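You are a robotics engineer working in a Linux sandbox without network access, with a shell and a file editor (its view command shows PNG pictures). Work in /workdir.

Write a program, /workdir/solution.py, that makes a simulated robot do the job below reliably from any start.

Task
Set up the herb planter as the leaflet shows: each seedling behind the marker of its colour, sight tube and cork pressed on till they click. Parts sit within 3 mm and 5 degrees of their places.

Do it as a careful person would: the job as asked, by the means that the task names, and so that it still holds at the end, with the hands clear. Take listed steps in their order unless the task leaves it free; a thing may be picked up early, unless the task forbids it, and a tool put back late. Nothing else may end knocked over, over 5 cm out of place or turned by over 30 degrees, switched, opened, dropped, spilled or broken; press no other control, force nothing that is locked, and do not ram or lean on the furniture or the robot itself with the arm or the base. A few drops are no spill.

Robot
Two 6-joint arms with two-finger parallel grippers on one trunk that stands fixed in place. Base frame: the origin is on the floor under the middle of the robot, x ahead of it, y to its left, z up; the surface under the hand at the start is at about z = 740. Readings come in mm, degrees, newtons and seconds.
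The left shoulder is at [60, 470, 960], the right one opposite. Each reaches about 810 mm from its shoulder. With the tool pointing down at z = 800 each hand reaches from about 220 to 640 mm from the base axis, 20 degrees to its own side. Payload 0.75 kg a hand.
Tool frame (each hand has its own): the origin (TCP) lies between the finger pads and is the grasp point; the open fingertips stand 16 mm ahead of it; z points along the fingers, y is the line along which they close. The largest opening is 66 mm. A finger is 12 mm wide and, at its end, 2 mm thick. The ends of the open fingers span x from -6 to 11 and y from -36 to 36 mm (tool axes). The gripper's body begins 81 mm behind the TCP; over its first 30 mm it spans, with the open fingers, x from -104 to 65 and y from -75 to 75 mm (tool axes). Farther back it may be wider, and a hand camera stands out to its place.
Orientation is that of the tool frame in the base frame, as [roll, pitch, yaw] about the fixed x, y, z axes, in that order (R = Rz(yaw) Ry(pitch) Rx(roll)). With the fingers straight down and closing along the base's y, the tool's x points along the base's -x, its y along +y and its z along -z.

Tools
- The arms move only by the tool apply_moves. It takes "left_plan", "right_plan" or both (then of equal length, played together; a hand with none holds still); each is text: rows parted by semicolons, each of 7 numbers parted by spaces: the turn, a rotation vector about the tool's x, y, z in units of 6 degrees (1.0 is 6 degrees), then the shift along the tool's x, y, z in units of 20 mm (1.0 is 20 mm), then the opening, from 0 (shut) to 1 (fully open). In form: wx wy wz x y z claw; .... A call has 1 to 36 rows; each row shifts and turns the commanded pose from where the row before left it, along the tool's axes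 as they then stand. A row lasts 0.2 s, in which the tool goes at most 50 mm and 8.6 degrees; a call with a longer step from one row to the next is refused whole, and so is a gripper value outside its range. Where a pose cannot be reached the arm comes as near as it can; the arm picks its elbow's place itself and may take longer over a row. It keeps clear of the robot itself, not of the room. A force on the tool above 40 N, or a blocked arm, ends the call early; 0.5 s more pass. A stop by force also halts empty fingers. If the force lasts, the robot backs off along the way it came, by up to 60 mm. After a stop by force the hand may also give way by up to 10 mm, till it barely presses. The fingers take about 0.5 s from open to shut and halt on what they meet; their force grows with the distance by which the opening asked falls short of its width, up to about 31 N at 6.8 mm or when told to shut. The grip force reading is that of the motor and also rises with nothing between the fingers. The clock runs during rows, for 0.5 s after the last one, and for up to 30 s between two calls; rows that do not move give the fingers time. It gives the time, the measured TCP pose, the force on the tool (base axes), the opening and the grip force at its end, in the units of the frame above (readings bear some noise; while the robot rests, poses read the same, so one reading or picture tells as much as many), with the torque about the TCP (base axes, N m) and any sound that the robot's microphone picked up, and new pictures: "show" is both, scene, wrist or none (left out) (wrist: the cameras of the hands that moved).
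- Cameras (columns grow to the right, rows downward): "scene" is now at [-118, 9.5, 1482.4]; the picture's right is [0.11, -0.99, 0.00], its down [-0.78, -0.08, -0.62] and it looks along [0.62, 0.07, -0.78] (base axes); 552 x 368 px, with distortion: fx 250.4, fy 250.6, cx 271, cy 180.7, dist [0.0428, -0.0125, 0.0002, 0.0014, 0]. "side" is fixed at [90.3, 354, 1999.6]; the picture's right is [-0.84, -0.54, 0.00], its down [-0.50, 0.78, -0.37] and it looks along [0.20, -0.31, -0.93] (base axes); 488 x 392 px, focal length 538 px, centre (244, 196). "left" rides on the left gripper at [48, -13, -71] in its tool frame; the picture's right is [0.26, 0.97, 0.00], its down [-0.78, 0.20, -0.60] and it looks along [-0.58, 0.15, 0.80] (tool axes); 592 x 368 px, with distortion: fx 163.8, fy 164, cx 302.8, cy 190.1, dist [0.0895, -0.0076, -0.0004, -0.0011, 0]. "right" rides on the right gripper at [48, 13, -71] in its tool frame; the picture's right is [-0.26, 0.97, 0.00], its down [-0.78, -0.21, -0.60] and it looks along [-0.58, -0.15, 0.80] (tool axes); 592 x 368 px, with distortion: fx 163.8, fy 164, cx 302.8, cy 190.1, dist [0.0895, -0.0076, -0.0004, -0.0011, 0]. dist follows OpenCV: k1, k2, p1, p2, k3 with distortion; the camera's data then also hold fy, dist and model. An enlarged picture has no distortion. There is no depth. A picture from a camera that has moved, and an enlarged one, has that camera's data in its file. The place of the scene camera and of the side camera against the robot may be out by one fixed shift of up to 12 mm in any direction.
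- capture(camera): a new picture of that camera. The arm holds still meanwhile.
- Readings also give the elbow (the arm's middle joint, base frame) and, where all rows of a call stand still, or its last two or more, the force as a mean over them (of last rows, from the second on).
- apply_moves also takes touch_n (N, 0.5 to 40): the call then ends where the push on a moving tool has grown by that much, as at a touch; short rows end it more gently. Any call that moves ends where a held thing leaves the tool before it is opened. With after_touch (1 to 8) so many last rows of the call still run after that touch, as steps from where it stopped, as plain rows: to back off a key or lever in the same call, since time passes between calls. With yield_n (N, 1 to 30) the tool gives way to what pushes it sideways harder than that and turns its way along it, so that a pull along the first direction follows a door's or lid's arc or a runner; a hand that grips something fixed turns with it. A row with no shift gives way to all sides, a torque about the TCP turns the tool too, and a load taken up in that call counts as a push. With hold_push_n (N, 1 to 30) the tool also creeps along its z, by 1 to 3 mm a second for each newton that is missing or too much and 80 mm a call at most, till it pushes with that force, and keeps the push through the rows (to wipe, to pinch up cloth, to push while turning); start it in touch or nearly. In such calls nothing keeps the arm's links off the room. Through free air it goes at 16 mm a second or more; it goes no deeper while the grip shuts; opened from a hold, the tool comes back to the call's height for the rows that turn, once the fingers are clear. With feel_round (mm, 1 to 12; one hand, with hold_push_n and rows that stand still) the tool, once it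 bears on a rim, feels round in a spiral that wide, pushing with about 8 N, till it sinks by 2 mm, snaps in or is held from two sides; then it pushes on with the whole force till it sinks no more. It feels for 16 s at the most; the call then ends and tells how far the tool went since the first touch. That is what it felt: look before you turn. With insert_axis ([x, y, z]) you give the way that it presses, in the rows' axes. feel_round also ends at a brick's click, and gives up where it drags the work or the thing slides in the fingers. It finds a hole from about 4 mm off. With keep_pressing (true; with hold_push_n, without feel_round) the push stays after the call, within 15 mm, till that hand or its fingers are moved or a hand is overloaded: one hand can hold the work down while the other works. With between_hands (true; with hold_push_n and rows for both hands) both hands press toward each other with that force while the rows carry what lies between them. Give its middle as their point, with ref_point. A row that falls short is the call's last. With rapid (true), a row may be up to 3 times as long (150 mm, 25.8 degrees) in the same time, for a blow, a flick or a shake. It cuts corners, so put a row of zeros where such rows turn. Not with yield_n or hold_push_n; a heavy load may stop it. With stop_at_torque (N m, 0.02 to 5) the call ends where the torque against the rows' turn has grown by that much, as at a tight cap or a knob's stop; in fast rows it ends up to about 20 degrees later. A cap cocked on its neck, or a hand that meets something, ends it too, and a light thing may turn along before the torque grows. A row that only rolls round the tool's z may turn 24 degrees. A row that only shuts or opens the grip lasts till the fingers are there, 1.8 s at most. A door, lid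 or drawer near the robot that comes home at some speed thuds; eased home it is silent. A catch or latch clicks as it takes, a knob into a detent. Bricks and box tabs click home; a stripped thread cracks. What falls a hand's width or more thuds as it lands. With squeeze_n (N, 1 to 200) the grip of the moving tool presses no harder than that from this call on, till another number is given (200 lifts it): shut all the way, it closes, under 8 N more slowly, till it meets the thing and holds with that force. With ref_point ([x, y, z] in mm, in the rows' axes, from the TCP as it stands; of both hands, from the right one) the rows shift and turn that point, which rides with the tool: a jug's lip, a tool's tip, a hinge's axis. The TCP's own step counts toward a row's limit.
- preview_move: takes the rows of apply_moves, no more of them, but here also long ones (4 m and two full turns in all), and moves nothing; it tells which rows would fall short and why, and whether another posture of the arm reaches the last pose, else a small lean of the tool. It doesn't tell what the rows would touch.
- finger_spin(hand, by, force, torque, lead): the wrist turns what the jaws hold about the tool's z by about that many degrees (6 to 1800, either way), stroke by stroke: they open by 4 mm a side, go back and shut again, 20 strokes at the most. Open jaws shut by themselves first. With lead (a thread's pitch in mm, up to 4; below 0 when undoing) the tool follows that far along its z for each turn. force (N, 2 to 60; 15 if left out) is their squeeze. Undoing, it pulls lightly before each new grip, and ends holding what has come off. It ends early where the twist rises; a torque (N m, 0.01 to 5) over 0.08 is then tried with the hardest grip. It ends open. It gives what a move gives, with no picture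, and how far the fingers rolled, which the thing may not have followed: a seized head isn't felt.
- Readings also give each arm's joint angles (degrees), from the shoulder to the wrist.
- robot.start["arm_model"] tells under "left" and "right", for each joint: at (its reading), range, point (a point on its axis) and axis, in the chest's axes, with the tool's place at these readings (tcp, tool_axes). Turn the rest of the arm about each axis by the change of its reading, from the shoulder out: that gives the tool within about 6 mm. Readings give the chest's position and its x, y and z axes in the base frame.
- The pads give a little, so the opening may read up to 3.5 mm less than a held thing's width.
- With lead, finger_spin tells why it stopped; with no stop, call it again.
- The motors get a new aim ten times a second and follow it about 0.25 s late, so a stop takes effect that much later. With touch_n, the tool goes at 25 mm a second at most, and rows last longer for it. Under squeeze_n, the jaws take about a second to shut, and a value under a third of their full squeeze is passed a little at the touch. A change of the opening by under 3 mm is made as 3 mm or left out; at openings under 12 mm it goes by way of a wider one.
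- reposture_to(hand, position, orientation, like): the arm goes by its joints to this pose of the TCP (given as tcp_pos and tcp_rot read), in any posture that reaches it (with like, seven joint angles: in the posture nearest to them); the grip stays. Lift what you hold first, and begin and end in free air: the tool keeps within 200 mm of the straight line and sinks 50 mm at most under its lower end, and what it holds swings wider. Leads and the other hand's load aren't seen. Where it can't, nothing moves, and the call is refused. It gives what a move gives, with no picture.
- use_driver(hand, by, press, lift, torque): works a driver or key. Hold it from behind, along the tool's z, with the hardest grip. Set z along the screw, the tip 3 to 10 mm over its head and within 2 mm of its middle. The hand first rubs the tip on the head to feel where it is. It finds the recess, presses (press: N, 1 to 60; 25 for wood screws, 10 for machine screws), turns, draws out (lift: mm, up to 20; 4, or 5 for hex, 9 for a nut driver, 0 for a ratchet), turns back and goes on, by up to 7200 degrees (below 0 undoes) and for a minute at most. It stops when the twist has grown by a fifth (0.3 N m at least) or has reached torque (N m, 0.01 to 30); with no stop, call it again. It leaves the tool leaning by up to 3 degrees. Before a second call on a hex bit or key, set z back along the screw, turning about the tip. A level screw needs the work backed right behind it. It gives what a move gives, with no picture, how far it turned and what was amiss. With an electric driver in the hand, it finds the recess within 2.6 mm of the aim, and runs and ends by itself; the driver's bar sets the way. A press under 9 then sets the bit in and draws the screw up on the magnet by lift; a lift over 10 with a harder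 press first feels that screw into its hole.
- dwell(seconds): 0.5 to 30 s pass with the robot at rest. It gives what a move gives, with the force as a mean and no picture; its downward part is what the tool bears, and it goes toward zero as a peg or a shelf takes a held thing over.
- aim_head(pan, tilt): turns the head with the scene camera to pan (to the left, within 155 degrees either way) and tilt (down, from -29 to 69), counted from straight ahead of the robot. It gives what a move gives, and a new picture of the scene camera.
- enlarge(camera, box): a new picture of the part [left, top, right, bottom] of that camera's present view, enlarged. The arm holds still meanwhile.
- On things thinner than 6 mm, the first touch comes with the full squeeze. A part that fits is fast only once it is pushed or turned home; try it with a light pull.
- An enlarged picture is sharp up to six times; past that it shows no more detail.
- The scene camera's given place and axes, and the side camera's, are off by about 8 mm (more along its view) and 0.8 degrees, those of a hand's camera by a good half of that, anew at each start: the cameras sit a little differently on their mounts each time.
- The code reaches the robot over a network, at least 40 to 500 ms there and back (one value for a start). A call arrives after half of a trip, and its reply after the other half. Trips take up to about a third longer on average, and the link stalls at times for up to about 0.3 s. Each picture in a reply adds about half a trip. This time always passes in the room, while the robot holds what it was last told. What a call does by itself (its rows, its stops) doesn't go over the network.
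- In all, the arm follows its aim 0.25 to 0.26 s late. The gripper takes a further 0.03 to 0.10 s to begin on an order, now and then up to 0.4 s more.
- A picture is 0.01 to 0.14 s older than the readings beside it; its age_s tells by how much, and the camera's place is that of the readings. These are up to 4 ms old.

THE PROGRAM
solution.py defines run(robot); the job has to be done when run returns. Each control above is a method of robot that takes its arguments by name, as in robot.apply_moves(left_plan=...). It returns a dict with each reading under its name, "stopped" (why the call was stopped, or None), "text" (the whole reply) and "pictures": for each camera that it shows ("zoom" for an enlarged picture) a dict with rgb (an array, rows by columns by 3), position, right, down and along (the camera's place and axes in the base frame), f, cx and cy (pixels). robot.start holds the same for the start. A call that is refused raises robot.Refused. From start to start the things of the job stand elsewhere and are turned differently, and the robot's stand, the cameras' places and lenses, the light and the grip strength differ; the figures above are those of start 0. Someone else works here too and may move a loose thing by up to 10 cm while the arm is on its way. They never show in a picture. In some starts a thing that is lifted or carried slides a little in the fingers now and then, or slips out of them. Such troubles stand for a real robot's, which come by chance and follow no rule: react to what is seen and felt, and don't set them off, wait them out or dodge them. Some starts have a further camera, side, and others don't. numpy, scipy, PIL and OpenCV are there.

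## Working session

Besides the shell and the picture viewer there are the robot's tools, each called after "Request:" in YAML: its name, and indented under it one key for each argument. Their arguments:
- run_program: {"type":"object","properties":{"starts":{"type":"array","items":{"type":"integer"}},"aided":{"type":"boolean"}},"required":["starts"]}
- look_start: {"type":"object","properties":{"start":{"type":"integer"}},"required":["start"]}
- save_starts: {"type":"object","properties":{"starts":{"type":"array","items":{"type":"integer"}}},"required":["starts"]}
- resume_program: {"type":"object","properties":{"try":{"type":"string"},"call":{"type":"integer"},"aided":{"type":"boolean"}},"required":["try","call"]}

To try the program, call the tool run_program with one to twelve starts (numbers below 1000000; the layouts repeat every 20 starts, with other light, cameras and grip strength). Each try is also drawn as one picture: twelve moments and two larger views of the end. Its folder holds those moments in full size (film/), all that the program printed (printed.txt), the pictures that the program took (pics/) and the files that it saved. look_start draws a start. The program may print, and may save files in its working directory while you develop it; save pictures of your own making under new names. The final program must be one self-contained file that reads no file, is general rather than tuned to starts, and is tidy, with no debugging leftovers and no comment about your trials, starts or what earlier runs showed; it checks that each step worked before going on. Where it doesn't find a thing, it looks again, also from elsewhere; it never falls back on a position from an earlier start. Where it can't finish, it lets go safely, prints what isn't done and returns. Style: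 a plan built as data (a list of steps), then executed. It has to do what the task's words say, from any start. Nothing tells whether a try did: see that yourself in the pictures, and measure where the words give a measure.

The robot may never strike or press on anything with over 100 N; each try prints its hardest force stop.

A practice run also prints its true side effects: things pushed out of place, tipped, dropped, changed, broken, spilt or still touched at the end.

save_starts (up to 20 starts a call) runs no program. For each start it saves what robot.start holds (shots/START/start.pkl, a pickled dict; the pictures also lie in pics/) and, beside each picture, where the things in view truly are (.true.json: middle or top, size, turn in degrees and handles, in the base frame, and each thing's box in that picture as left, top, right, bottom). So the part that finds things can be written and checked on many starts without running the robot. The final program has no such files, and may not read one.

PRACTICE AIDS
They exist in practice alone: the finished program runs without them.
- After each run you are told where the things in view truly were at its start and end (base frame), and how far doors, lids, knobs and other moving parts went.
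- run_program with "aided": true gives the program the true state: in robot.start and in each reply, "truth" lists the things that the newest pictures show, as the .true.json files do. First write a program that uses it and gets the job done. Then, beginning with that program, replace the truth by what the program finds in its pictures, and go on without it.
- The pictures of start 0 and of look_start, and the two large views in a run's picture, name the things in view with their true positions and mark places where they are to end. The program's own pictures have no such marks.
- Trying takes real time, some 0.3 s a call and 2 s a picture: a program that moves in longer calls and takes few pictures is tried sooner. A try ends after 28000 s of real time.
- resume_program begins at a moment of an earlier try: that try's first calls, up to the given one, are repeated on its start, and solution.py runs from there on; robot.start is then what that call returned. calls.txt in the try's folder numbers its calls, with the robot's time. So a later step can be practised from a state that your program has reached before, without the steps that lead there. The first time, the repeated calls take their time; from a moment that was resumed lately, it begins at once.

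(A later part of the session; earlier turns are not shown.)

```bash
cd /workdir; cat src/10_base.py src/20_shapes.py src/25_kit.py
```

```text
"""Sets up the herb planter: float, deck, sight tube, cork, pots, seedlings and markers.

The head camera maps the kit by fitting models of the parts to the edges in its pictures. Each
hand is then steered by its own camera, which sees the held part and its place at once.
Lengths are in mm, angles in degrees unless a name says otherwise, poses are 4 x 4 matrices.
"""
from copy import copy
from dataclasses import dataclass, replace
from itertools import chain, product
from operator import itemgetter

import cv2
import numpy as np
from scipy.spatial import ConvexHull
from scipy.spatial.transform import Rotation

UP = np.array([0.0, 0.0, 1.0])
FIRST = itemgetter(0)


class Trouble(Exception):
    """A step did not go as planned."""


# ---------------------------------------------------------------------------------- poses

def turn(vector):
    """The rotation matrix of a rotation vector."""
    return cv2.Rodrigues(np.radians(np.asarray(vector, float)))[0]


def turn_of(matrix):
    """The rotation vector of a rotation matrix."""
    return np.degrees(Rotation.from_matrix(matrix).as_rotvec())


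def pose(place=(0, 0, 0), axes=None):
    out = np.eye(4)
    out[:3, 3] = place
    if axes is not None:
        out[:3, :3] = axes
    return out


def upright(place, yaw=0.0):
    return pose(place, turn([0, 0, yaw]))


def inverse(frame):
    return np.linalg.inv(frame)


def carry(frame, points):
    return np.asarray(points, float) @ frame[:3, :3].T + frame[:3, 3]


def nudged(frame, step):
    """The frame shifted by step[:3] and turned about its own origin by step[3:], in outer axes."""
    return pose(frame[:3, 3] + step[:3], turn(step[3:]) @ frame[:3, :3])


def step_between(start, end):
    return np.r_[end[:3, 3] - start[:3, 3], turn_of(end[:3, :3] @ start[:3, :3].T)]


def raised(frame, height):
    return pose(frame[:3, 3] + height * UP, frame[:3, :3])


def yaw_of(frame):
    return np.degrees(np.arctan2(frame[1, 0] - frame[0, 1], frame[0, 0] + frame[1, 1]))


def lean_of(frame):
    return np.degrees(np.arccos(np.clip(frame[2, 2], -1, 1)))


def fallen(frame):
    return lean_of(frame) > 30


def norm(vector):
    return float(np.linalg.norm(vector))


def unit(vectors):
    return vectors / np.maximum(np.linalg.norm(vectors, axis=-1, keepdims=True), 1e-9)


# ---------------------------------------------------------------------------------- shapes

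COLOURS = {
    'board': (205, 180, 155), 'blue': (52, 78, 128), 'bamboo': (196, 128, 64),
    'clay': (200, 86, 58), 'walnut': (135, 84, 50), 'cork': (205, 148, 92),
    'red': (225, 48, 40), 'white': (225, 200, 185), 'glass': (150, 150, 148),
    'purple': (100, 44, 105), 'yellow': (200, 148, 30), 'orange': (205, 80, 26),
    'soil': (84, 60, 48), 'ink': (40, 38, 34),
    'table': (205, 160, 122), 'unknown': (128, 128, 128),
}
STUFF = {name: index for index, name in enumerate(COLOURS)}


def tones(rgb):
    """Logarithmic colour, in which light and colour cast are mere offsets."""
    return np.log(np.asarray(rgb, np.float32) + 12.0)


def tint(tone):
    return tone - tone.mean(axis=-1, keepdims=True)


TONES = tones(list(COLOURS.values()))
GLOSS = np.array([name in ('blue', 'purple', 'yellow', 'orange', 'red') for name in COLOURS])


class Shape:
    """The surfaces of a thing, to trace rays and gaps, and the edges that pictures show of it."""

    def __init__(self):
        self.bands, self.blocks, self.limbs, self.curves = [], [], [], []
        self.corners = np.zeros((0, 3))

    def lathe(self, stuff, profile, rings=(), limbs=(), at=(0, 0)):
        """A turned surface; rings and limbs number the profile's points and spans that show."""
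        for index, ((r0, z0), (r1, z1)) in enumerate(zip(profile, profile[1:])):
            self.bands.append((*at, r0, z0, r1, z1, STUFF[stuff]))
            if index in limbs:
                self.limbs.append((*at, r0, z0, r1, z1))
        for index in rings:
            self.ring(*profile[index], at)
        radius, heights = max(r for r, _ in profile), [z for _, z in profile]
        self._extend([at[0] - radius, at[1] - radius, min(heights)],
                     [at[0] + radius, at[1] + radius, max(heights)])
        return self

    def hull(self, stuff, points, holes=()):
        """A convex solid, with upright holes (x, y, radius) through it."""
        planes = np.unique(np.round(ConvexHull(points).equations, 6), axis=0)
        self.blocks.append((planes, STUFF[stuff], holes))
        self._extend(*points)
        return self

    def box(self, stuff, xs, ys, zs, holes=()):
        return self.hull(stuff, [(x, y, z) for x in xs for y in ys for z in zs], holes)

    def ring(self, radius, height, at=(0, 0)):
        angle = np.linspace(0, 2 * np.pi, max(24, int(radius * 8)), endpoint=False)
        cos, sin = np.cos(angle), np.sin(angle)
        self.curves.append((np.c_[at[0] + radius * cos, at[1] + radius * sin, 0 * cos + height],
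                            np.c_[-sin, cos, 0 * cos]))
        return self

    def line(self, start, end, trim=0.7):
        self.curves.append(self._line(start, end, trim))
        return self

    def frame(self, xs, ys, height, trim=0.7):
        """The four edges of a level rectangle."""
        for x in xs:
            self.line((x, ys[0], height), (x, ys[1], height), trim)
        for y in ys:
            self.line((xs[0], y, height), (xs[1], y, height), trim)
        return self

    @staticmethod
    def _line(start, end, trim):
        start, end = np.array(start, float), np.array(end, float)
        length, way = norm(end - start), unit(end - start)
        run = np.linspace(trim, length - trim, max(3, int(length / 0.8)))
        return start + run[:, None] * way, np.tile(way, (len(run), 1))

    def _extend(self, *points):
        self.corners = np.vstack([self.corners, points])
        self.low, self.high = self.corners.min(axis=0), self.corners.max(axis=0)
        self.middle = (self.low + self.high) / 2

    def edges(self, eye):
        """Points and tangents of each edge, with the outlines of round faces as seen from eye."""
        curves = list(self.curves)
        for x, y, r0, z0, r1, z1 in self.limbs:
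            reach = max(np.hypot(eye[0] - x, eye[1] - y), 1e-6)
            cos = (r0 + (r1 - r0) * (eye[2] - z0) / (z1 - z0)) / reach
            for sign in (1, -1) if abs(cos) < 0.97 else ():
                angle = np.arctan2(eye[1] - y, eye[0] - x) + sign * np.arccos(cos)
                curves.append(self._line(*[(x + r * np.cos(angle), y + r * np.sin(angle), z)
                                           for r, z in ((r0, z0), (r1, z1))], 0.7))
        return curves

    def cloud(self, stride=8):
        """Some points of the shape's edges."""
        return np.vstack([points[::stride] for points, _ in self.curves])

    def resting(self, axes):
        """The pose in which the shape, turned to these axes, lies on the level round the origin."""
        foot = (self.cloud() @ axes[2]).min() if axes[2, 2] < 0.99 else 0
        return pose((*-axes[:2] @ self.middle, -foot), axes)

    def pitched(self, pitch, yaw=0.0):
        return self.resting(turn(yaw * UP) @ turn([0, pitch, 0]))

    def clearance(self, points):
        """A lower bound of each point's distance from the shape, with its hollows filled."""
        gaps = [(points @ planes[:, :3].T + planes[:, 3]).max(axis=1)
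                for planes, _, _ in self.blocks]
        for x, y, r0, z0, r1, z1, _ in self.bands:
            gaps.append(np.maximum(np.hypot(points[:, 0] - x, points[:, 1] - y) - max(r0, r1),
                                   np.abs(points[:, 2] - (z0 + z1) / 2) - abs(z1 - z0) / 2))
        return np.min(gaps, axis=0)

    def trace(self, eye, rays):
        """For each unit ray from eye: the distance to the first surface, its stuff and normal."""
        depth, stuff = np.full(len(rays), np.inf), np.full(len(rays), -1)
        normal = np.zeros((len(rays), 3))
        rays = np.where(np.abs(rays) < 1e-9, 1e-9, rays)
        ends = np.stack([(self.low - 0.1 - eye) / rays, (self.high + 0.1 - eye) / rays])
        near = np.flatnonzero(ends.max(axis=0).min(axis=1) > ends.min(axis=0).max(axis=1).clip(0))
        if not len(near):
            return depth, stuff, normal
        rays = rays[near]

        def hit(t, valid, kind, facing):
            valid = valid & (t > 0) & (t < depth[near])
            depth[near[valid]], stuff[near[valid]] = t[valid], kind
            normal[near[valid]] = np.broadcast_to(facing, rays.shape)[valid]

        for x, y, r0, z0, r1, z1, kind in self.bands:
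            flat = eye[:2] - (x, y)
            if z0 == z1:
                t = (z0 - eye[2]) / rays[:, 2]
                radius = np.linalg.norm(flat + t[:, None] * rays[:, :2], axis=1)
                hit(t, (radius - r0) * (radius - r1) <= 0, kind, UP)
                continue
            slope = (r1 - r0) / (z1 - z0)
            r_eye, r_ray = r0 + slope * (eye[2] - z0), slope * rays[:, 2]
            a = (rays[:, :2] ** 2).sum(axis=1) - r_ray ** 2 + 1e-12
            b = rays[:, :2] @ flat - r_eye * r_ray
            square = b * b - a * (flat @ flat - r_eye ** 2)
            for sign in (1, -1):
                t = (sign * np.sqrt(square.clip(0)) - b) / a
                z = eye[2] + t * rays[:, 2]
                out = np.c_[unit(flat + t[:, None] * rays[:, :2]), 0 * t - slope]
                hit(t, (square > 0) & ((z - z0) * (z - z1) <= 0), kind, unit(out))
        for planes, kind, holes in self.blocks:
            slant = rays @ planes[:, :3].T + 1e-12
            t = -(planes[:, :3] @ eye + planes[:, 3]) / slant
            entries = np.where(slant < 0, t, -np.inf)
            entry = entries.max(axis=1)
            valid = entry < np.where(slant > 0, t, np.inf).min(axis=1)
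            for x, y, radius in holes:
                valid &= np.linalg.norm(eye[:2] + entry[:, None] * rays[:, :2] - (x, y),
                                        axis=1) > radius
            hit(entry, valid, kind, planes[entries.argmax(axis=1), :3])
        return depth, stuff, normal


# ---------------------------------------------------------------------------------- the kit

TABLE = 740.0
BOARD = np.array([170.0, 235.0, 12.0])
PITCH = 70.0
WELL, FILLER, POCKET = (0.0, 123.3), (0.0, -123.3), -44.6
HERBS = {'basil': ('purple', 77), 'chives': ('yellow', 90), 'parsley': ('orange', 70)}


def board_shape():
    """The potting board, with the rack for the markers and the stand for the float."""
    xs, ys, rack = (-BOARD[0], BOARD[0]), (-BOARD[1], BOARD[1]), ((-60, 120), (-223, -187.3))
    shape = Shape().box('board', xs, ys, (-BOARD[2], 0)).frame(xs, ys, 0, 12)
    shape.box('walnut', *rack, (0, 16)).frame(*rack, 16, 4).frame(*rack, 0, 4)
    return shape.lathe('walnut', [(17.8, 0), (17.8, 12.3), (11.3, 12.3), (11.3, 0)], (0, 1, 2),
                       at=(-40, 200))


def trough_shape():
    shape = Shape().box('blue', (-31, 31), (-146, 146), (0, 4))
    for sign in (1, -1):
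        shape.box('blue', (sign * 30.7, sign * 36.8), (-150, 150), (0, 51))
        shape.box('blue', (-35, 35), (sign * 146.3, sign * 152.3), (0, 51))
        shape.box('blue', (sign * 26.5, sign * 30.7), (-146.3, 146.3), (0, 44))
        shape.box('blue', (-31, 31), (sign * 141.3, sign * 146.3), (0, 44))
    for height in (0, 51):
        shape.frame((-36.8, 36.8), (-152.3, 152.3), height, 8)
    shape.frame((-30.7, 30.7), (-146.3, 146.3), 51).frame((-26.5, 26.5), (-141.3, 141.3), 44)
    shape.lathe('blue', [(14.7, 4), (14.7, 30.3), (11.8, 30.3), (11.8, 4)], (1, 2), at=WELL)
    rims = [((-50.9, -36.8), 11.8, 22), ((-50.9, -36.8), 11.8, 46), ((-47.5, -41.7), 7, 46),
            ((-47.5, -41.7), 7, 22)]
    for y in (PITCH, 0, -PITCH):
        corners = np.array([[(xs[end], y + sign * half, z) for xs, half, z in rims]
                            for end, sign in ((0, -1), (0, 1), (1, 1), (1, -1), (0, -1))])
        for start, end, shown in zip(corners, corners[1:], ((0, 1, 2), (1, 2), (2,), (1, 2))):
            shape.hull('blue', [*start, *end])
            for rim in shown:
                shape.line(start[rim], end[rim])
    return shape


def deck_shape():
    holes = [(0, y, 21.6) for y in (PITCH, 0, -PITCH)] + [(*FILLER, 11.75)]
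    shape = Shape().box('bamboo', (-30, 30), (-145, 145), (0, 15), holes)
    for height in (0, 15):
        shape.frame((-30, 30), (-145, 145), height, 4)
    for x, y, radius in holes:
        shape.lathe('bamboo', [(radius, 0), (radius, 15)], (0, 1), at=(x, y))
    return shape.lathe('bamboo', [(8.4, 15), (8.4, 21), (7.5, 23), (5.6, 23), (5.6, 0)], (1, 3),
                       at=WELL)


def float_shape():
    shape = Shape().lathe('white', [(0, 0), (10, 0), (10, 17), (3.8, 20)], (2,), (1,))
    return shape.lathe('red', [(3.8, 20), (3.8, 63), (2.5, 65.3), (0, 66)], (0,), (0,))


def tube_shape():
    shape = Shape().lathe('glass', [(12.85, 0.4), (12.85, 43.8), (11, 45), (0, 45)], (0, 1), (0,))
    for stuff, height in (('ink', 12.1), ('blue', 34.1)):
        shape.lathe(stuff, [(12.95, height), (12.95, height + 1.2)], (0, 1))
    return shape


def cork_shape():
    return Shape().lathe('cork', [(0, 0), (10.7, 0.3), (11.7, 11.8), (16, 11.8), (16, 24),
                                  (15, 25.5), (0, 26)], (1, 3, 5), (1, 3))


def pot_shape():
    return Shape().lathe('clay', [(0, 0), (18.2, 0.3), (21, 26.3), (26, 26.3), (26, 38),
                                  (17.2, 37.6), (15, 4), (0, 4)], (1, 3, 4, 5), (1, 3))


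def seedling_shape(colour, height):
    shape = Shape().lathe(colour, [(0, 0), (14.3, 0.5), (16.1, 20), (16.8, 49), (15.3, 50)],
                          (1, 4), (1, 2))
    shape.lathe('soil', [(15.3, 50), (0, 50)])
    return shape.lathe('unknown', [(6, 50), (16, 65), (16, height), (0, height)])


def marker_shape(colour):
    half, shape = [(4.5, 0), (6, 3), (6, 30), (18, 32), (18, 54)], Shape()
    for piece in (half[:3], half[2:]):
        shape.hull(colour, [(x, sign * y, z) for x in (-2, 2) for sign in (1, -1) for y, z in piece])
    outline = half + [(-y, z) for y, z in half[::-1]] + half[:1]
    for x, (start, end) in product((-2, 2), zip(outline, outline[1:])):
        shape.line((x, *start), (x, *end))
    return shape


@dataclass(eq=False)
class Kind:
    """A sort of part and how to hold it.

    The fingertips reach down to the height low, and lean by tilt at the most. Each of the holds is
    (y, width): where along the part they close and how wide it is there. A part that is not round
    may be gripped awry by the headings. falls are the pitches at which it may lie when it has been
    dropped. floor is the half size and the height of a face on which other parts may land.
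    """
    shape: Shape
    colour: str
    low: float = 0.0
    holds: tuple = ()
    squeeze: float = 200.0
    tilt: int = 45
    round: bool = False
    headings: tuple = (0,)
    falls: tuple = ()
    floor: tuple = None
    sockets: tuple = ()


KINDS = {
    'trough': Kind(trough_shape(), 'blue', floor=(30, 146, 4)),
    'board': Kind(board_shape(), 'board', floor=(*BOARD[:2], 0)),
    'deck': Kind(deck_shape(), 'bamboo', 7.2,
                 ((PITCH / 2, 28), (-PITCH / 2, 28), (118, 54), (-118, 54)),
                 tilt=30, floor=(30, 145, 15)),
    'pot': Kind(pot_shape(), 'clay', 28.2, ((0, 52),), 14, round=True, falls=(73, 180)),
    **{f'{herb} seedling': Kind(seedling_shape(colour, height), colour, 37.2, ((0, 33),), 14,
                                round=True, falls=(87,))
       for herb, (colour, height) in HERBS.items()},
    **{f'{herb} marker': Kind(marker_shape(colour), colour, 35, ((0, 36),), tilt=70,
                              headings=(-15, -10, -5, 0, 5, 10, 15), falls=(90,),
                              sockets=((-40, -205), (30, -205), (100, -205)))
       for herb, (colour, _) in HERBS.items()},
    'float': Kind(float_shape(), 'red', 49, ((0, 7),), 14, round=True, falls=(90,),
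                  sockets=((-40, 200),)),
    'tube': Kind(tube_shape(), 'glass', 21, ((0, 26),), round=True, falls=(90, 180)),
    'cork': Kind(cork_shape(), 'cork', 15.4, ((0, 32),), round=True, falls=(90, 180)),
}


@dataclass(eq=False)
class Step:
    """One step of the leaflet: a part of this kind goes to the place at, in the frame of base.

    clear is the height over that seat at which the part is free of the base. Each of the gates is
    (height, depth, slant): there the part meets an opening, and it is in once it has sunk by that
    depth. A long part is slanted, so that its end (that far from its middle) goes in first. sights
    are points of the base to look at, where the part hides its place.
    """
    name: str
    kind: str
    base: str
    at: tuple
    clear: float
    gates: tuple = ()
    end: float = 0.0
    sights: tuple = ()
    clicks: bool = False


ROW = (('basil', PITCH), ('chives', 0.0), ('parsley', -PITCH))
PLAN = [
    Step('float', 'float', 'trough', (*WELL, 7), 44, ((23.5, 6, 0),)),
    Step('deck', 'deck', 'trough', (0, 0, 44), 30, ((29, 6, 0), (7, 4.5, 2)), end=145,
         sights=((-40, PITCH, 50), (-40, -PITCH, 50))),
    Step('sight tube', 'tube', 'deck', (*WELL, 16.5), 14, ((6.5, 4, 0),), clicks=True),
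    Step('cork', 'cork', 'deck', (*FILLER, 4), 11, ((11, 5, 0),), clicks=True),
    *[Step(f'{herb} pot', 'pot', 'deck', (0, y, -10.3), 26, ((25.5, 6, 0),)) for herb, y in ROW],
    *[Step(f'{herb} seedling', f'{herb} seedling', f'{herb} pot', (0, 0, 4.5), 34, ((33, 6, 0),))
      for herb, _ in sorted(ROW, key=lambda entry: HERBS[entry[0]][1])],
    *[Step(f'{herb} marker', f'{herb} marker', 'trough', (POCKET, y, 28), 18, ((18, 8, 0),))
      for herb, y in ROW],
]
```

```bash
cd /workdir; cat src/30_vision.py src/40_chain.py
```

```text
# ---------------------------------------------------------------------------------- vision

# Shares of a thing's edges that a picture has to show.
FAINT, SHOWN, FOUND, SURE = 0.45, 0.6, 0.66, 0.8


class View:
    """One picture with its lens. mount is the camera's pose in the frame that bears it.

    drift is how that frame has moved since the first of the pictures that are fitted together.
    """

    def __init__(self, picture, mount=None):
        self.rgb = np.asarray(picture['rgb'])[:, :, :3].astype(np.float32)
        self.size = np.array(self.rgb.shape[1::-1])
        self.focal = np.array([picture['f'], picture.get('fy') or picture['f']], float)
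        self.centre = np.array([picture['cx'], picture['cy']], float) - 0.5
        self.dist = np.zeros(5) if picture.get('dist') is None else np.array(picture['dist'], float)
        left, _, right = np.linalg.svd(np.c_[picture['right'], picture['down'], picture['along']])
        self.given = pose(picture['position'], left @ right)
        self.mount, self.drift = np.eye(4) if mount is None else mount, np.eye(4)

    def project(self, points):
        points = carry(inverse(self.mount), points)
        depth = np.maximum(points[..., 2], 1e-3)
        x, y = points[..., 0] / depth, points[..., 1] / depth
        k1, k2, p1, p2, k3 = self.dist
        rr = np.minimum(x * x + y * y, 5.0)
        gain = 1 + rr * (k1 + rr * (k2 + rr * k3))
        bent = np.stack([x * gain + 2 * p1 * x * y + p2 * (rr + 2 * x * x),
                         y * gain + p1 * (rr + 2 * y * y) + 2 * p2 * x * y], axis=-1)
        return bent * self.focal + self.centre

    def slopes(self, points):
        """How the pixels of points move with the points: an array of 2 x 3 matrices."""
        pixels = self.project(points)
        return np.stack([(self.project(points + 0.01 * way) - pixels) / 0.01
                         for way in np.eye(3)], axis=-1)

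    def shows(self, points, margin=4.0):
        pixels = self.project(points)
        return ((pixels > margin) & (pixels < self.size - 1 - margin)).all(axis=-1) \
            & (unit(points - self.mount[:3, 3]) @ self.mount[:3, 2] > 0.4)

    def sample(self, pixels, image=None):
        """The picture's values at an array of pixels (rows by columns by 2)."""
        pixels, image = pixels.astype(np.float32), self.rgb if image is None else image
        return np.hstack([cv2.remap(image, part, None, cv2.INTER_LINEAR,
                                    borderMode=cv2.BORDER_REPLICATE)
                          for part in np.array_split(pixels, pixels.shape[1] // 30000 + 1, 1)])


class Body:
    """A shape in a fit. Its pose is in the world, or in the bearer's frame if it rides along.

    slack holds how far the pose may be off (3 shifts, 3 turns about the pivot); a body without
    it is fixed. A body moves along with each of its bases. One that is not used only hides others.
    """

    def __init__(self, shape, frame, slack=None, rides=False, used=True, pivot=(0, 0, 0)):
        self.shape, self.pose, self.pivot = shape, frame, pose(pivot)
        self.start = frame @ self.pivot
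        self.slack = None if slack is None else np.array(slack, float)
        self.rides, self.used, self.bases = rides, used, []
        self.seen, self.support = 0, 0.0

    def shows(self, share=FAINT):
        """Whether the last fit found that share of the body's edges, as far as they are in view."""
        return self.seen <= 12 or self.support > share

    def before(self, bearer):
        return self.pose if self.rides else inverse(bearer) @ self.pose

    def way_back(self):
        return step_between(self.pose @ self.pivot, self.start)


def trace(bodies, bearer, eye, rays, ground):
    """The distance, stuff and normal of what each ray meets first, in the bearer's frame."""
    depth, stuff = np.full(len(rays), np.inf), np.full(len(rays), STUFF[ground])
    normal = np.zeros((len(rays), 3))
    for body in bodies:
        frame = body.before(bearer)
        t, kind, facing = body.shape.trace(carry(inverse(frame), eye), rays @ frame[:3, :3])
        first = t < depth
        depth[first], stuff[first] = t[first], kind[first]
        normal[first] = facing[first] @ frame[:3, :3].T
    return depth, stuff, normal * -np.sign((normal * rays).sum(axis=1, keepdims=True))


def likeness(got, sides, leeway):
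    """How well the tints on the two sides of edges agree with the stuffs expected there."""
    wanted = tint(TONES[sides])[:, :, None]
    sheen = tint(TONES[STUFF['board']]) - wanted
    share = (((got - wanted) * sheen).sum(axis=-1, keepdims=True)
             / ((sheen ** 2).sum(axis=-1, keepdims=True) + 1e-3)).clip(-0.5, 0.75)
    wanted = wanted + GLOSS[sides][:, :, None, None] * share * sheen
    change = wanted[1] - wanted[0]
    error = np.linalg.norm(got[1] - got[0] - change, axis=-1)
    return np.exp(-0.5 * (error / (0.13 + 0.4 * np.linalg.norm(change, axis=-1))) ** 2
                  - 0.5 * ((got - wanted) ** 2).sum(axis=(0, 3)) / leeway ** 2)


class Probes:
    """The visible edge points of the bodies in one view, and the colour steps found across them."""

    SPACING = 3.0
    CHOICES = 4

    def __init__(self, view, bearer, bodies, ground='table'):
        self.view, eye, bearer = view, view.mount[:3, 3], bearer @ view.drift
        rows = [np.zeros((0, 11))]
        for index, body in enumerate(bodies):
            frame = body.before(bearer)
            curves = body.shape.edges(carry(inverse(frame), eye)) if body.used else []
            if not curves:
                continue
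            local, tangent = (np.vstack(part) for part in zip(*curves))
            number = np.repeat(np.arange(len(curves)), [len(curve[0]) for curve in curves])
            points = carry(frame, local)
            steps = np.linalg.norm(np.diff(view.project(points), axis=0, prepend=0), axis=1)
            run = np.cumsum(steps.clip(0, self.SPACING)) // self.SPACING
            keep = view.shows(points) & (np.diff(run, prepend=-1) > 0)
            rows.append(np.c_[local, points, tangent @ frame[:3, :3].T,
                              0 * number + index, number][keep])
        rows = np.vstack(rows)
        points, tangent = rows[:, 3:6], rows[:, 6:9]
        length = np.linalg.norm(points - eye, axis=1)
        across = unit(np.cross(points - eye, tangent))
        slopes = view.slopes(points)
        normal = unit(np.einsum('nij,nj->ni', slopes, tangent))[:, ::-1] * (1, -1)
        gain = np.einsum('ni,nij,nj->n', normal, slopes, across)
        normal *= np.sign(gain)[:, None]
        pixel_wide = across / np.maximum(np.abs(gain), 1e-3)[:, None]
        offsets = (0, -1.3, 1.3, -4, 4)
        rays = unit(np.vstack([points - eye + k * pixel_wide for k in offsets]))
        depth, stuff, facing = (part.reshape(len(offsets), len(rows), *part.shape[1:])
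                                for part in trace(bodies, bearer, eye, rays, ground))
        front = depth < length - 1.5
        keep = ~front[0] | (~(front[1] & front[2]) & (np.abs(depth[0] - length) < 6))
        keep &= (stuff != STUFF['unknown']).all(axis=0)
        keep &= (stuff[1] != stuff[2]) | ((facing[1] * facing[2]).sum(axis=1) < 0.8) \
            | (np.abs(np.minimum(depth[1], 1e4) - np.minimum(depth[2], 1e4)) > 12)
        self.local, self.sides = rows[keep, :3], stuff[1:3, keep]
        self.body, self.edge = rows[keep, 9].astype(int), (rows[keep, 9:] @ (1000, 1)).astype(int)
        self.say = np.bincount(self.edge)[self.edge].clip(3) ** -0.5
        self.normal, self.pixel = normal[keep], view.project(points[keep])
        self.gain = np.abs(gain[keep])
        self.found, self.merit = np.zeros((2, len(self.pixel), self.CHOICES))

    def search(self, reach):
        """Finds the colour steps within reach pixels, and rates them by the colours expected."""
        if not len(self.pixel):
            return
        run = np.arange(-reach - 3.5, reach + 3.6, 0.5)
        line = self.pixel[:, None] + run[:, None] * self.normal[:, None]
        along = self.normal[:, None, ::-1] * (1, -1)
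        rgb = sum(self.view.sample(line + k * along) for k in (-1.2, 0, 1.2)) / 3
        rgb = cv2.GaussianBlur(rgb, (7, 1), 1.0)
        tone = tones(rgb)
        merit = likeness(tint(np.stack([tone[:, 1:-9], tone[:, 9:-1]])), self.sides, 0.4)
        strength = np.linalg.norm(tone[:, 6:-4] - tone[:, 4:-6], axis=-1)
        merit *= strength ** 2 / (strength ** 2 + 0.09 ** 2)
        rise = np.linalg.norm(rgb[:, 6:-4] - rgb[:, 4:-6], axis=-1)
        low, peak, high = rise[:, :-2], rise[:, 1:-1], rise[:, 2:]
        merit = merit[:, 1:-1] * ((peak >= low) & (peak > high))
        place = run[6:-6] + 0.25 * (high - low) / np.maximum(2 * peak - low - high, 1e-6)
        best = np.argsort(-merit, axis=1)[:, :self.CHOICES]
        self.merit = np.take_along_axis(merit, best, axis=1)
        self.found = np.where(self.merit > 0, np.take_along_axis(place, best, axis=1), 0.0)

    def match(self, moved, blur, some=slice(None)):
        """Each probe's way to its likeliest step and its trust, were the model moved so far."""
        miss = self.found[some] - moved[..., None]
        weight = self.merit[some] * np.exp(-0.5 * (miss / blur) ** 2)
        total = weight.sum(axis=-1)
        return (weight * miss).sum(axis=-1) / (total + 1e-9), total / (total + 0.15)

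    def weights(self, trust, scale):
        """The probes' weights. Those on one edge share its errors, so they count as few."""
        shared = np.bincount(self.edge, trust)[self.edge] / 2.5
        return trust / (0.2 * scale + shared * ((0.15 * self.gain) ** 2 + (0.15 * scale) ** 2))

    def slopes(self, bearer, bodies, loose):
        """How the probes move across their edges with each unknown, and how far they have moved."""
        rows, bearer = np.zeros((len(self.pixel), 6 + 6 * len(loose))), bearer @ self.view.drift
        outer, points = np.zeros((2, len(self.pixel), 3))
        for index in np.unique(self.body):
            mine = self.body == index
            outer[mine] = carry(bodies[index].pose, self.local[mine])
            points[mine] = carry(bodies[index].before(bearer), self.local[mine])
        moved = ((self.view.project(points) - self.pixel) * self.normal).sum(axis=1)
        pulls = np.einsum('ni,nij->nj', self.normal, self.view.slopes(points))
        for index in np.unique(self.body):
            body, mine = bodies[index], self.body == index
            pull = pulls[mine] if body.rides else pulls[mine] @ bearer[:3, :3].T

            def about(frame):
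                return np.c_[pull, np.radians(np.cross(outer[mine] - frame[:3, 3], pull))]

            if not body.rides:
                rows[mine, :6] = -about(bearer)
            for number, mover in enumerate(loose, 1):
                if mover is body or mover in body.bases:
                    rows[mine, 6 * number:6 * number + 6] = about(mover.pose @ mover.pivot)
        return rows, moved

    def best_guess(self, rows, moved, slack, reach):
        """The step of six unknowns, among random ones within their slack, that most edges favour."""
        some = np.flatnonzero(rows.any(axis=1))
        some = some[::len(some) // 300 + 1]
        random, best = np.random.default_rng(0), np.zeros(6)
        for width in (1.2, 0.5, 0.25) if len(some) else ():
            steps = best + np.vstack([np.zeros(6), random.normal(size=(700, 6))]) * slack * width
            blur = max(1.2, reach * width / 7)
            trust = self.match(moved[some] + steps @ rows[some].T, blur, some)[1]
            cost = ((steps / np.maximum(slack, 1e-3)) ** 2).sum(axis=1)
            best = steps[np.argmax(np.average(trust, 1, self.say[some]) - 0.003 * cost)]
        return best


class Fit:
    """Fits the pose of a camera's bearer, and of the bodies that have slack, to pictures."""

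    def __init__(self, bearer, slack, bodies):
        self.start, self.bearer, self.bodies = bearer, bearer, bodies
        self.loose = [body for body in bodies if body.slack is not None]
        self.slacks = np.array([slack] + [body.slack for body in self.loose], float).clip(1e-3)
        self.doubt, self.support = np.diag(self.slacks[0] ** 2), 0.0

    def way_back(self):
        """The steps that lead each pose back to where it started."""
        return np.array([step_between(self.bearer, self.start)]
                        + [body.way_back() for body in self.loose])

    def nudge(self, steps):
        self.bearer = nudged(self.bearer, steps[0])
        for mover, step in zip(self.loose, steps[1:]):
            change = nudged(mover.pose @ mover.pivot, step) @ inverse(mover.pose @ mover.pivot)
            mover.pose = change @ mover.pose
            for body in self.bodies:
                if mover in body.bases:
                    body.pose, body.start = change @ body.pose, change @ body.start

    def run(self, views, reaches):
        """Runs a round for each of the reaches, which are search ranges in the first view's pixels.

        A first reach of 7 or more begins with a wide search. Each body is told the share of its
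        edges that the views show.
        """
        scales = [min(view.focal[0] / views[0].focal[0], 3.0) for view in views]
        for number, reach in enumerate(reaches):
            probes = [Probes(view, self.bearer, self.bodies) for view in views]
            for probe, scale in zip(probes, scales):
                probe.search(np.ceil(reach * scale))
            if number == 0 and reach >= 7:
                self._leap(probes[0], reach)
            for blur in np.geomspace(min(reach / 2.5, 3.0), max(reach / 12, 0.7), 4):
                self._improve(probes, scales, blur)
        return self

    def _leap(self, probe, reach):
        for index in np.flatnonzero(self.slacks.max(axis=1) > 1):
            rows, moved = probe.slopes(self.bearer, self.bodies, self.loose)
            steps = np.zeros(self.slacks.shape)
            steps[index] = probe.best_guess(rows[:, 6 * index:6 * index + 6], moved,
                                            self.slacks[index], reach)
            self.nudge(steps)

    def _improve(self, probes, scales, blur):
        matrix = np.diag(self.slacks.ravel() ** -2)
        vector, tally = matrix @ self.way_back().ravel(), np.zeros((len(self.bodies), 3))
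        for probe, scale in zip(probes, scales):
            rows, moved = probe.slopes(self.bearer, self.bodies, self.loose)
            miss, trust = probe.match(moved, blur * np.sqrt(scale))
            weight = probe.weights(trust, scale)
            matrix += rows.T @ (rows * weight[:, None])
            vector += rows.T @ (miss * weight)
            np.add.at(tally, probe.body, np.c_[trust >= 0, probe.say, probe.say * (trust > 0.45)])
        self.nudge(np.linalg.solve(matrix, vector).reshape(-1, 6))
        self.doubt = np.linalg.inv(matrix)[:6, :6]
        for body, (seen, total, found) in zip(self.bodies, tally):
            body.seen, body.support = int(seen), found / max(total, 1e-3)
        _, total, found = tally[[not body.rides for body in self.bodies]].sum(axis=0)
        self.support = found / max(total, 5)


def scan(view, camera, shape, attitudes, places, step, each=40):
    """Poses of a shape, best first, whose outline shows the right colours in the view.

    Each of the attitudes (poses about the origin) is tried at each of the places, step mm apart,
    and gives that many poses.
    """
    middle, found = places.mean(axis=0), []
    wide = 0.8 * step * view.focal[0] / norm(middle - (camera @ view.mount)[:3, 3])
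    tints = tint(tones(cv2.GaussianBlur(view.rgb, (0, 0), 0.4 * wide)))
    for attitude in attitudes:
        probes = Probes(view, camera, [Body(shape, pose(middle) @ attitude)], 'board')
        outline = np.flatnonzero(probes.sides[0] != probes.sides[1])
        spots = places
        for count, kept in ((9, len(places) // 30 + 40), (60, each)) if len(outline) else ():
            some = outline[np.linspace(0, len(outline) - 1, count).astype(int)]
            pixels = view.project(carry(inverse(camera @ view.drift),
                                        carry(attitude, probes.local[some])[:, None] + spots))
            got = np.stack([view.sample(pixels + k * probes.normal[some, None], tints)
                            for k in (-wide, wide)])
            contrast = ((got[1] - got[0]) ** 2).sum(axis=-1)
            score = (likeness(got, probes.sides[:, some], 0.25)
                     * contrast / (contrast + 0.05 ** 2)).mean(axis=0)
            order = np.argsort(-score)[:kept]
            spots, score = spots[order], score[order]
        found += [(value, pose(spot) @ attitude) for value, spot in zip(score, spots)]
    return sorted(found, key=lambda entry: -entry[0])


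@dataclass
class Patch:
    """A patch of colour: a view that shows nothing else, and points just before what it hides."""
    view: View
    points: np.ndarray
    size: int

    @property
    def middle(self):
        return np.median(self.points, axis=0)


def patches(view, camera, bodies, colour):
    """The largest patches of a colour that the bodies do not explain, in an enlarged view."""
    eye, seen = view.mount[:3, 3], tint(tones(view.rgb[::2, ::2]))
    pixels = np.dstack(np.meshgrid(*(np.arange(0, size, 2) for size in view.size)))
    rays = np.insert((pixels - view.centre) / view.focal, 2, 1, axis=2) @ view.mount[:3, :3].T
    rays = unit(rays).reshape(-1, 3)
    depth, behind, _ = trace(bodies, camera, eye, rays, 'table')
    eye, rays = carry(camera, eye), rays @ camera[:3, :3].T
    points = eye + rays * (np.minimum(depth, (TABLE - eye[2]) / rays[:, 2]) - 10)[:, None]
    usual, modelled = tint(TONES[behind]).reshape(seen.shape), behind != STUFF['unknown']
    seen -= np.median((seen - usual).reshape(-1, 3)[modelled], axis=0)
    odds = np.linalg.norm(seen - usual, axis=2) \
        - np.linalg.norm(seen - tint(TONES[STUFF[colour]]), axis=2)
    mask = ((odds > 0.1) & modelled.reshape(odds.shape)).astype(np.uint8)
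    labels = cv2.connectedComponents(cv2.morphologyEx(mask, cv2.MORPH_OPEN, np.ones((3, 3))))[1]
    for label in 1 + np.argsort(-np.bincount(labels.ravel())[1:])[:12]:
        blank, patch = copy(view), labels == label
        blank.rgb = cv2.resize(np.float32(np.where(patch[..., None], COLOURS[colour],
                                                   COLOURS['board'])), view.size.tolist())
        yield Patch(blank, points[patch.ravel()][::patch.sum() // 150 + 1], patch.sum())


# The straight edges of a finger's outline, with y counted from its tip's inner face.
FINGER_EDGES = [((-4.0, 0.4, 12.7), (-23.9, 5.9, -43.4), 24),
                ((7.3, 3.8, 13.8), (12.6, 14.2, -11.0), 14),
                ((-0.9, 0.1, 16.0), (5.0, 0.1, 16.0), 5)]


def finger_points(points, gap):
    """Points of one finger, as they lie on each of the two at this opening."""
    return [(np.asarray(points, float) + (0, gap / 2, 0)) * (1, sign, 1) for sign in (1, -1)]


def find_mount(given, shots):
    """The hand camera's pose in the tool frame, from the dark outline of the fingers.

    Each shot is a view and the fingers' opening in it. Also returns how sharp the outline is.
    """
    line = np.vstack([np.linspace(a, b, count) for a, b, count in FINGER_EDGES])
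    ahead = np.vstack([np.tile(np.subtract(b, a), (count, 1)) for a, b, count in FINGER_EDGES])
    brights = [cv2.GaussianBlur(view.rgb.max(axis=2), (0, 0), 0.8) for view, _ in shots]

    def outline(step, offset=0.0):
        pixels = []
        for view, gap in shots:
            view.mount = nudged(given, step)
            pixels.append(view.project(np.vstack(finger_points(line + offset, gap))))
        return np.array(pixels)

    def across(pixels, run):
        return np.array([view.sample(points[:, None] + run[:, None] * normal[:, None], bright)
                         for (view, _), bright, points, normal
                         in zip(shots, brights, pixels, normals)])

    step = np.zeros(6)
    normals = unit(outline(step, 0.01 * ahead) - outline(step))[..., ::-1] * (1, -1)
    normals *= np.sign(((outline(step) - outline(step, (6, 3, -5) - line)) * normals).sum(
        axis=-1, keepdims=True))
    shifts, score = np.mgrid[-16:16.1:1.0, -12:12.1:1.0, -18:18.1:1.5].reshape(3, -1).T, 0
    for (view, gap), bright, normal in zip(shots, brights, normals):
        pixels = view.project(np.vstack(finger_points(line, gap)) - shifts[:, None])
        outside, inside = (tones(view.sample(pixels + k * normal, bright)) for k in (3, -3))
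        score = score + (outside - inside).clip(-0.3, 0.5).mean(axis=1)
    step[:3] = shifts[score.argmax()]
    prior = 1 / np.array([7, 7, 7, 0.35, 0.35, 0.35]) ** 2
    for reach in (6, 4, 3, 3, 3):
        pixels, run = outline(step), np.arange(-reach, reach + 0.01, 0.25)
        level = across(pixels, run).reshape(-1, len(run))
        rise = (level[:, 4:] - level[:, :-4]) * np.exp(-0.5 * (run[2:-2] / reach) ** 2)
        miss = run[2:-2][rise.argmax(axis=1)]
        weight = (rise.max(axis=1) / 15).clip(0, 1) / (1 + (miss * 5 / reach) ** 2)
        rows = np.array([((outline(step + 0.01 * way) - pixels) * normals).sum(axis=-1).ravel()
                         for way in np.eye(6)]).T / 0.01
        step = step + np.linalg.solve(
            rows.T @ (rows * weight[:, None]) / len(shots) + np.diag(prior),
            rows.T @ (miss * weight) / len(shots) - prior * step)
    return nudged(given, step), np.percentile(weight.reshape(-1, len(line)).mean(axis=0), 25)


def finger_masks(gap):
    """Rough solids round the fingers, which hide what lies behind them."""
    blade = [(x, y, 16.5) for x in (-3.3, 7.4) for y in (-0.2, 3.2)] \
        + [(x, y, -50) for x in (-27, 19) for y in (6.0, 30)]
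    bulge = [(x, y, z) for x, z in ((8, -34), (28, -48), (28, -58), (-28, -80), (15, -80))
             for y in (5.5, 35 - 0.4 * abs(x))]
    shape = Shape()
    for points in finger_points(blade, gap) + finger_points(bulge, gap):
        shape.hull('unknown', points)
    return Body(shape, np.eye(4), rides=True, used=False)


# ---------------------------------------------------------------------------------- kinematics

JOINTS = [0, 1, 3, 4, 5, 6]
FULL_LENGTH = 602.0
CRANK = 12.5


class Chain:
    """The six joints of one arm, from the model that the robot gives at its start."""

    def __init__(self, start, side):
        model = start['arm_model'][side]
        chest = pose(start['chest position'], np.array(start['chest axes'], float).T)
        self.at = np.array(model['at'], float)[JOINTS]
        self.limits = np.array(model['range'], float)[JOINTS]
        self.limits[2, 0] = CRANK + 3
        self.points = carry(chest, np.array(model['point'])[JOINTS])
        self.axes = unit(np.array(model['axis'], float)[JOINTS] @ chest[:3, :3].T)
        left, _, right = np.linalg.svd(np.array(model['tool_axes'], float).T)
        self.tool = chest @ pose(model['tcp'], left @ right)
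        self.shoulder, self.wrist = self.points[1], carry(inverse(self.tool), self.points[4])

    def links(self, angles):
        """The tool's pose, and a point on each joint's axis and that axis."""
        frame, points, axes = np.eye(4), [], []
        for point, axis, angle in zip(self.points, self.axes, angles - self.at):
            points.append(carry(frame, point))
            axes.append(frame[:3, :3] @ axis)
            spin = turn(axis * angle)
            frame = frame @ pose(point - spin @ point, spin)
        return frame @ self.tool, np.array(points), np.array(axes)

    def slopes(self, angles):
        """The tool's pose, and its shift and turn for a degree of each joint."""
        tool, points, axes = self.links(angles)
        return tool, np.c_[np.radians(np.cross(axes, tool[:3, 3] - points)), axes].T

    def posture(self, goal):
        """Nearly the joint angles that reach goal with the elbow up and the wrist bent forward."""
        arm = carry(goal, self.wrist) - self.shoulder
        fold, slope = np.degrees(np.arccos([min(norm(arm) / FULL_LENGTH, 1), unit(arm)[2]]))
        waist = np.degrees(np.arctan2(arm[1], arm[0])) * self.axes[0, 2]
        angles = np.array([waist, slope - fold - CRANK, 2 * fold + CRANK, 0, 0, 0])
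        straight, _, axes = self.links(angles)
        forearm = np.c_[np.cross(axes[4], axes[3]), axes[4], axes[3]]
        bent = Rotation.from_matrix(forearm.T @ goal[:3, :3] @ straight[:3, :3].T @ forearm)
        angles[3:] = bent.as_euler('ZYZ', degrees=True) * (1, 1, np.sign(axes[5] @ axes[3]))
        return angles

    def solve(self, goal, angles):
        """The joint angles near the given ones that come closest to goal, and the miss in mm."""
        scale = np.array([1, 1, 1, 3, 3, 3.0])
        for _ in range(40):
            tool, slopes = self.slopes(angles)
            miss, slopes = step_between(tool, goal) * scale, slopes * scale[:, None]
            if norm(miss) < 0.01:
                break
            step = np.linalg.solve(slopes.T @ slopes + 0.01 * np.eye(6), slopes.T @ miss)
            angles = np.clip(angles + step * min(1, 20 / np.abs(step).max()), *self.limits.T)
        return angles, norm(miss)
```

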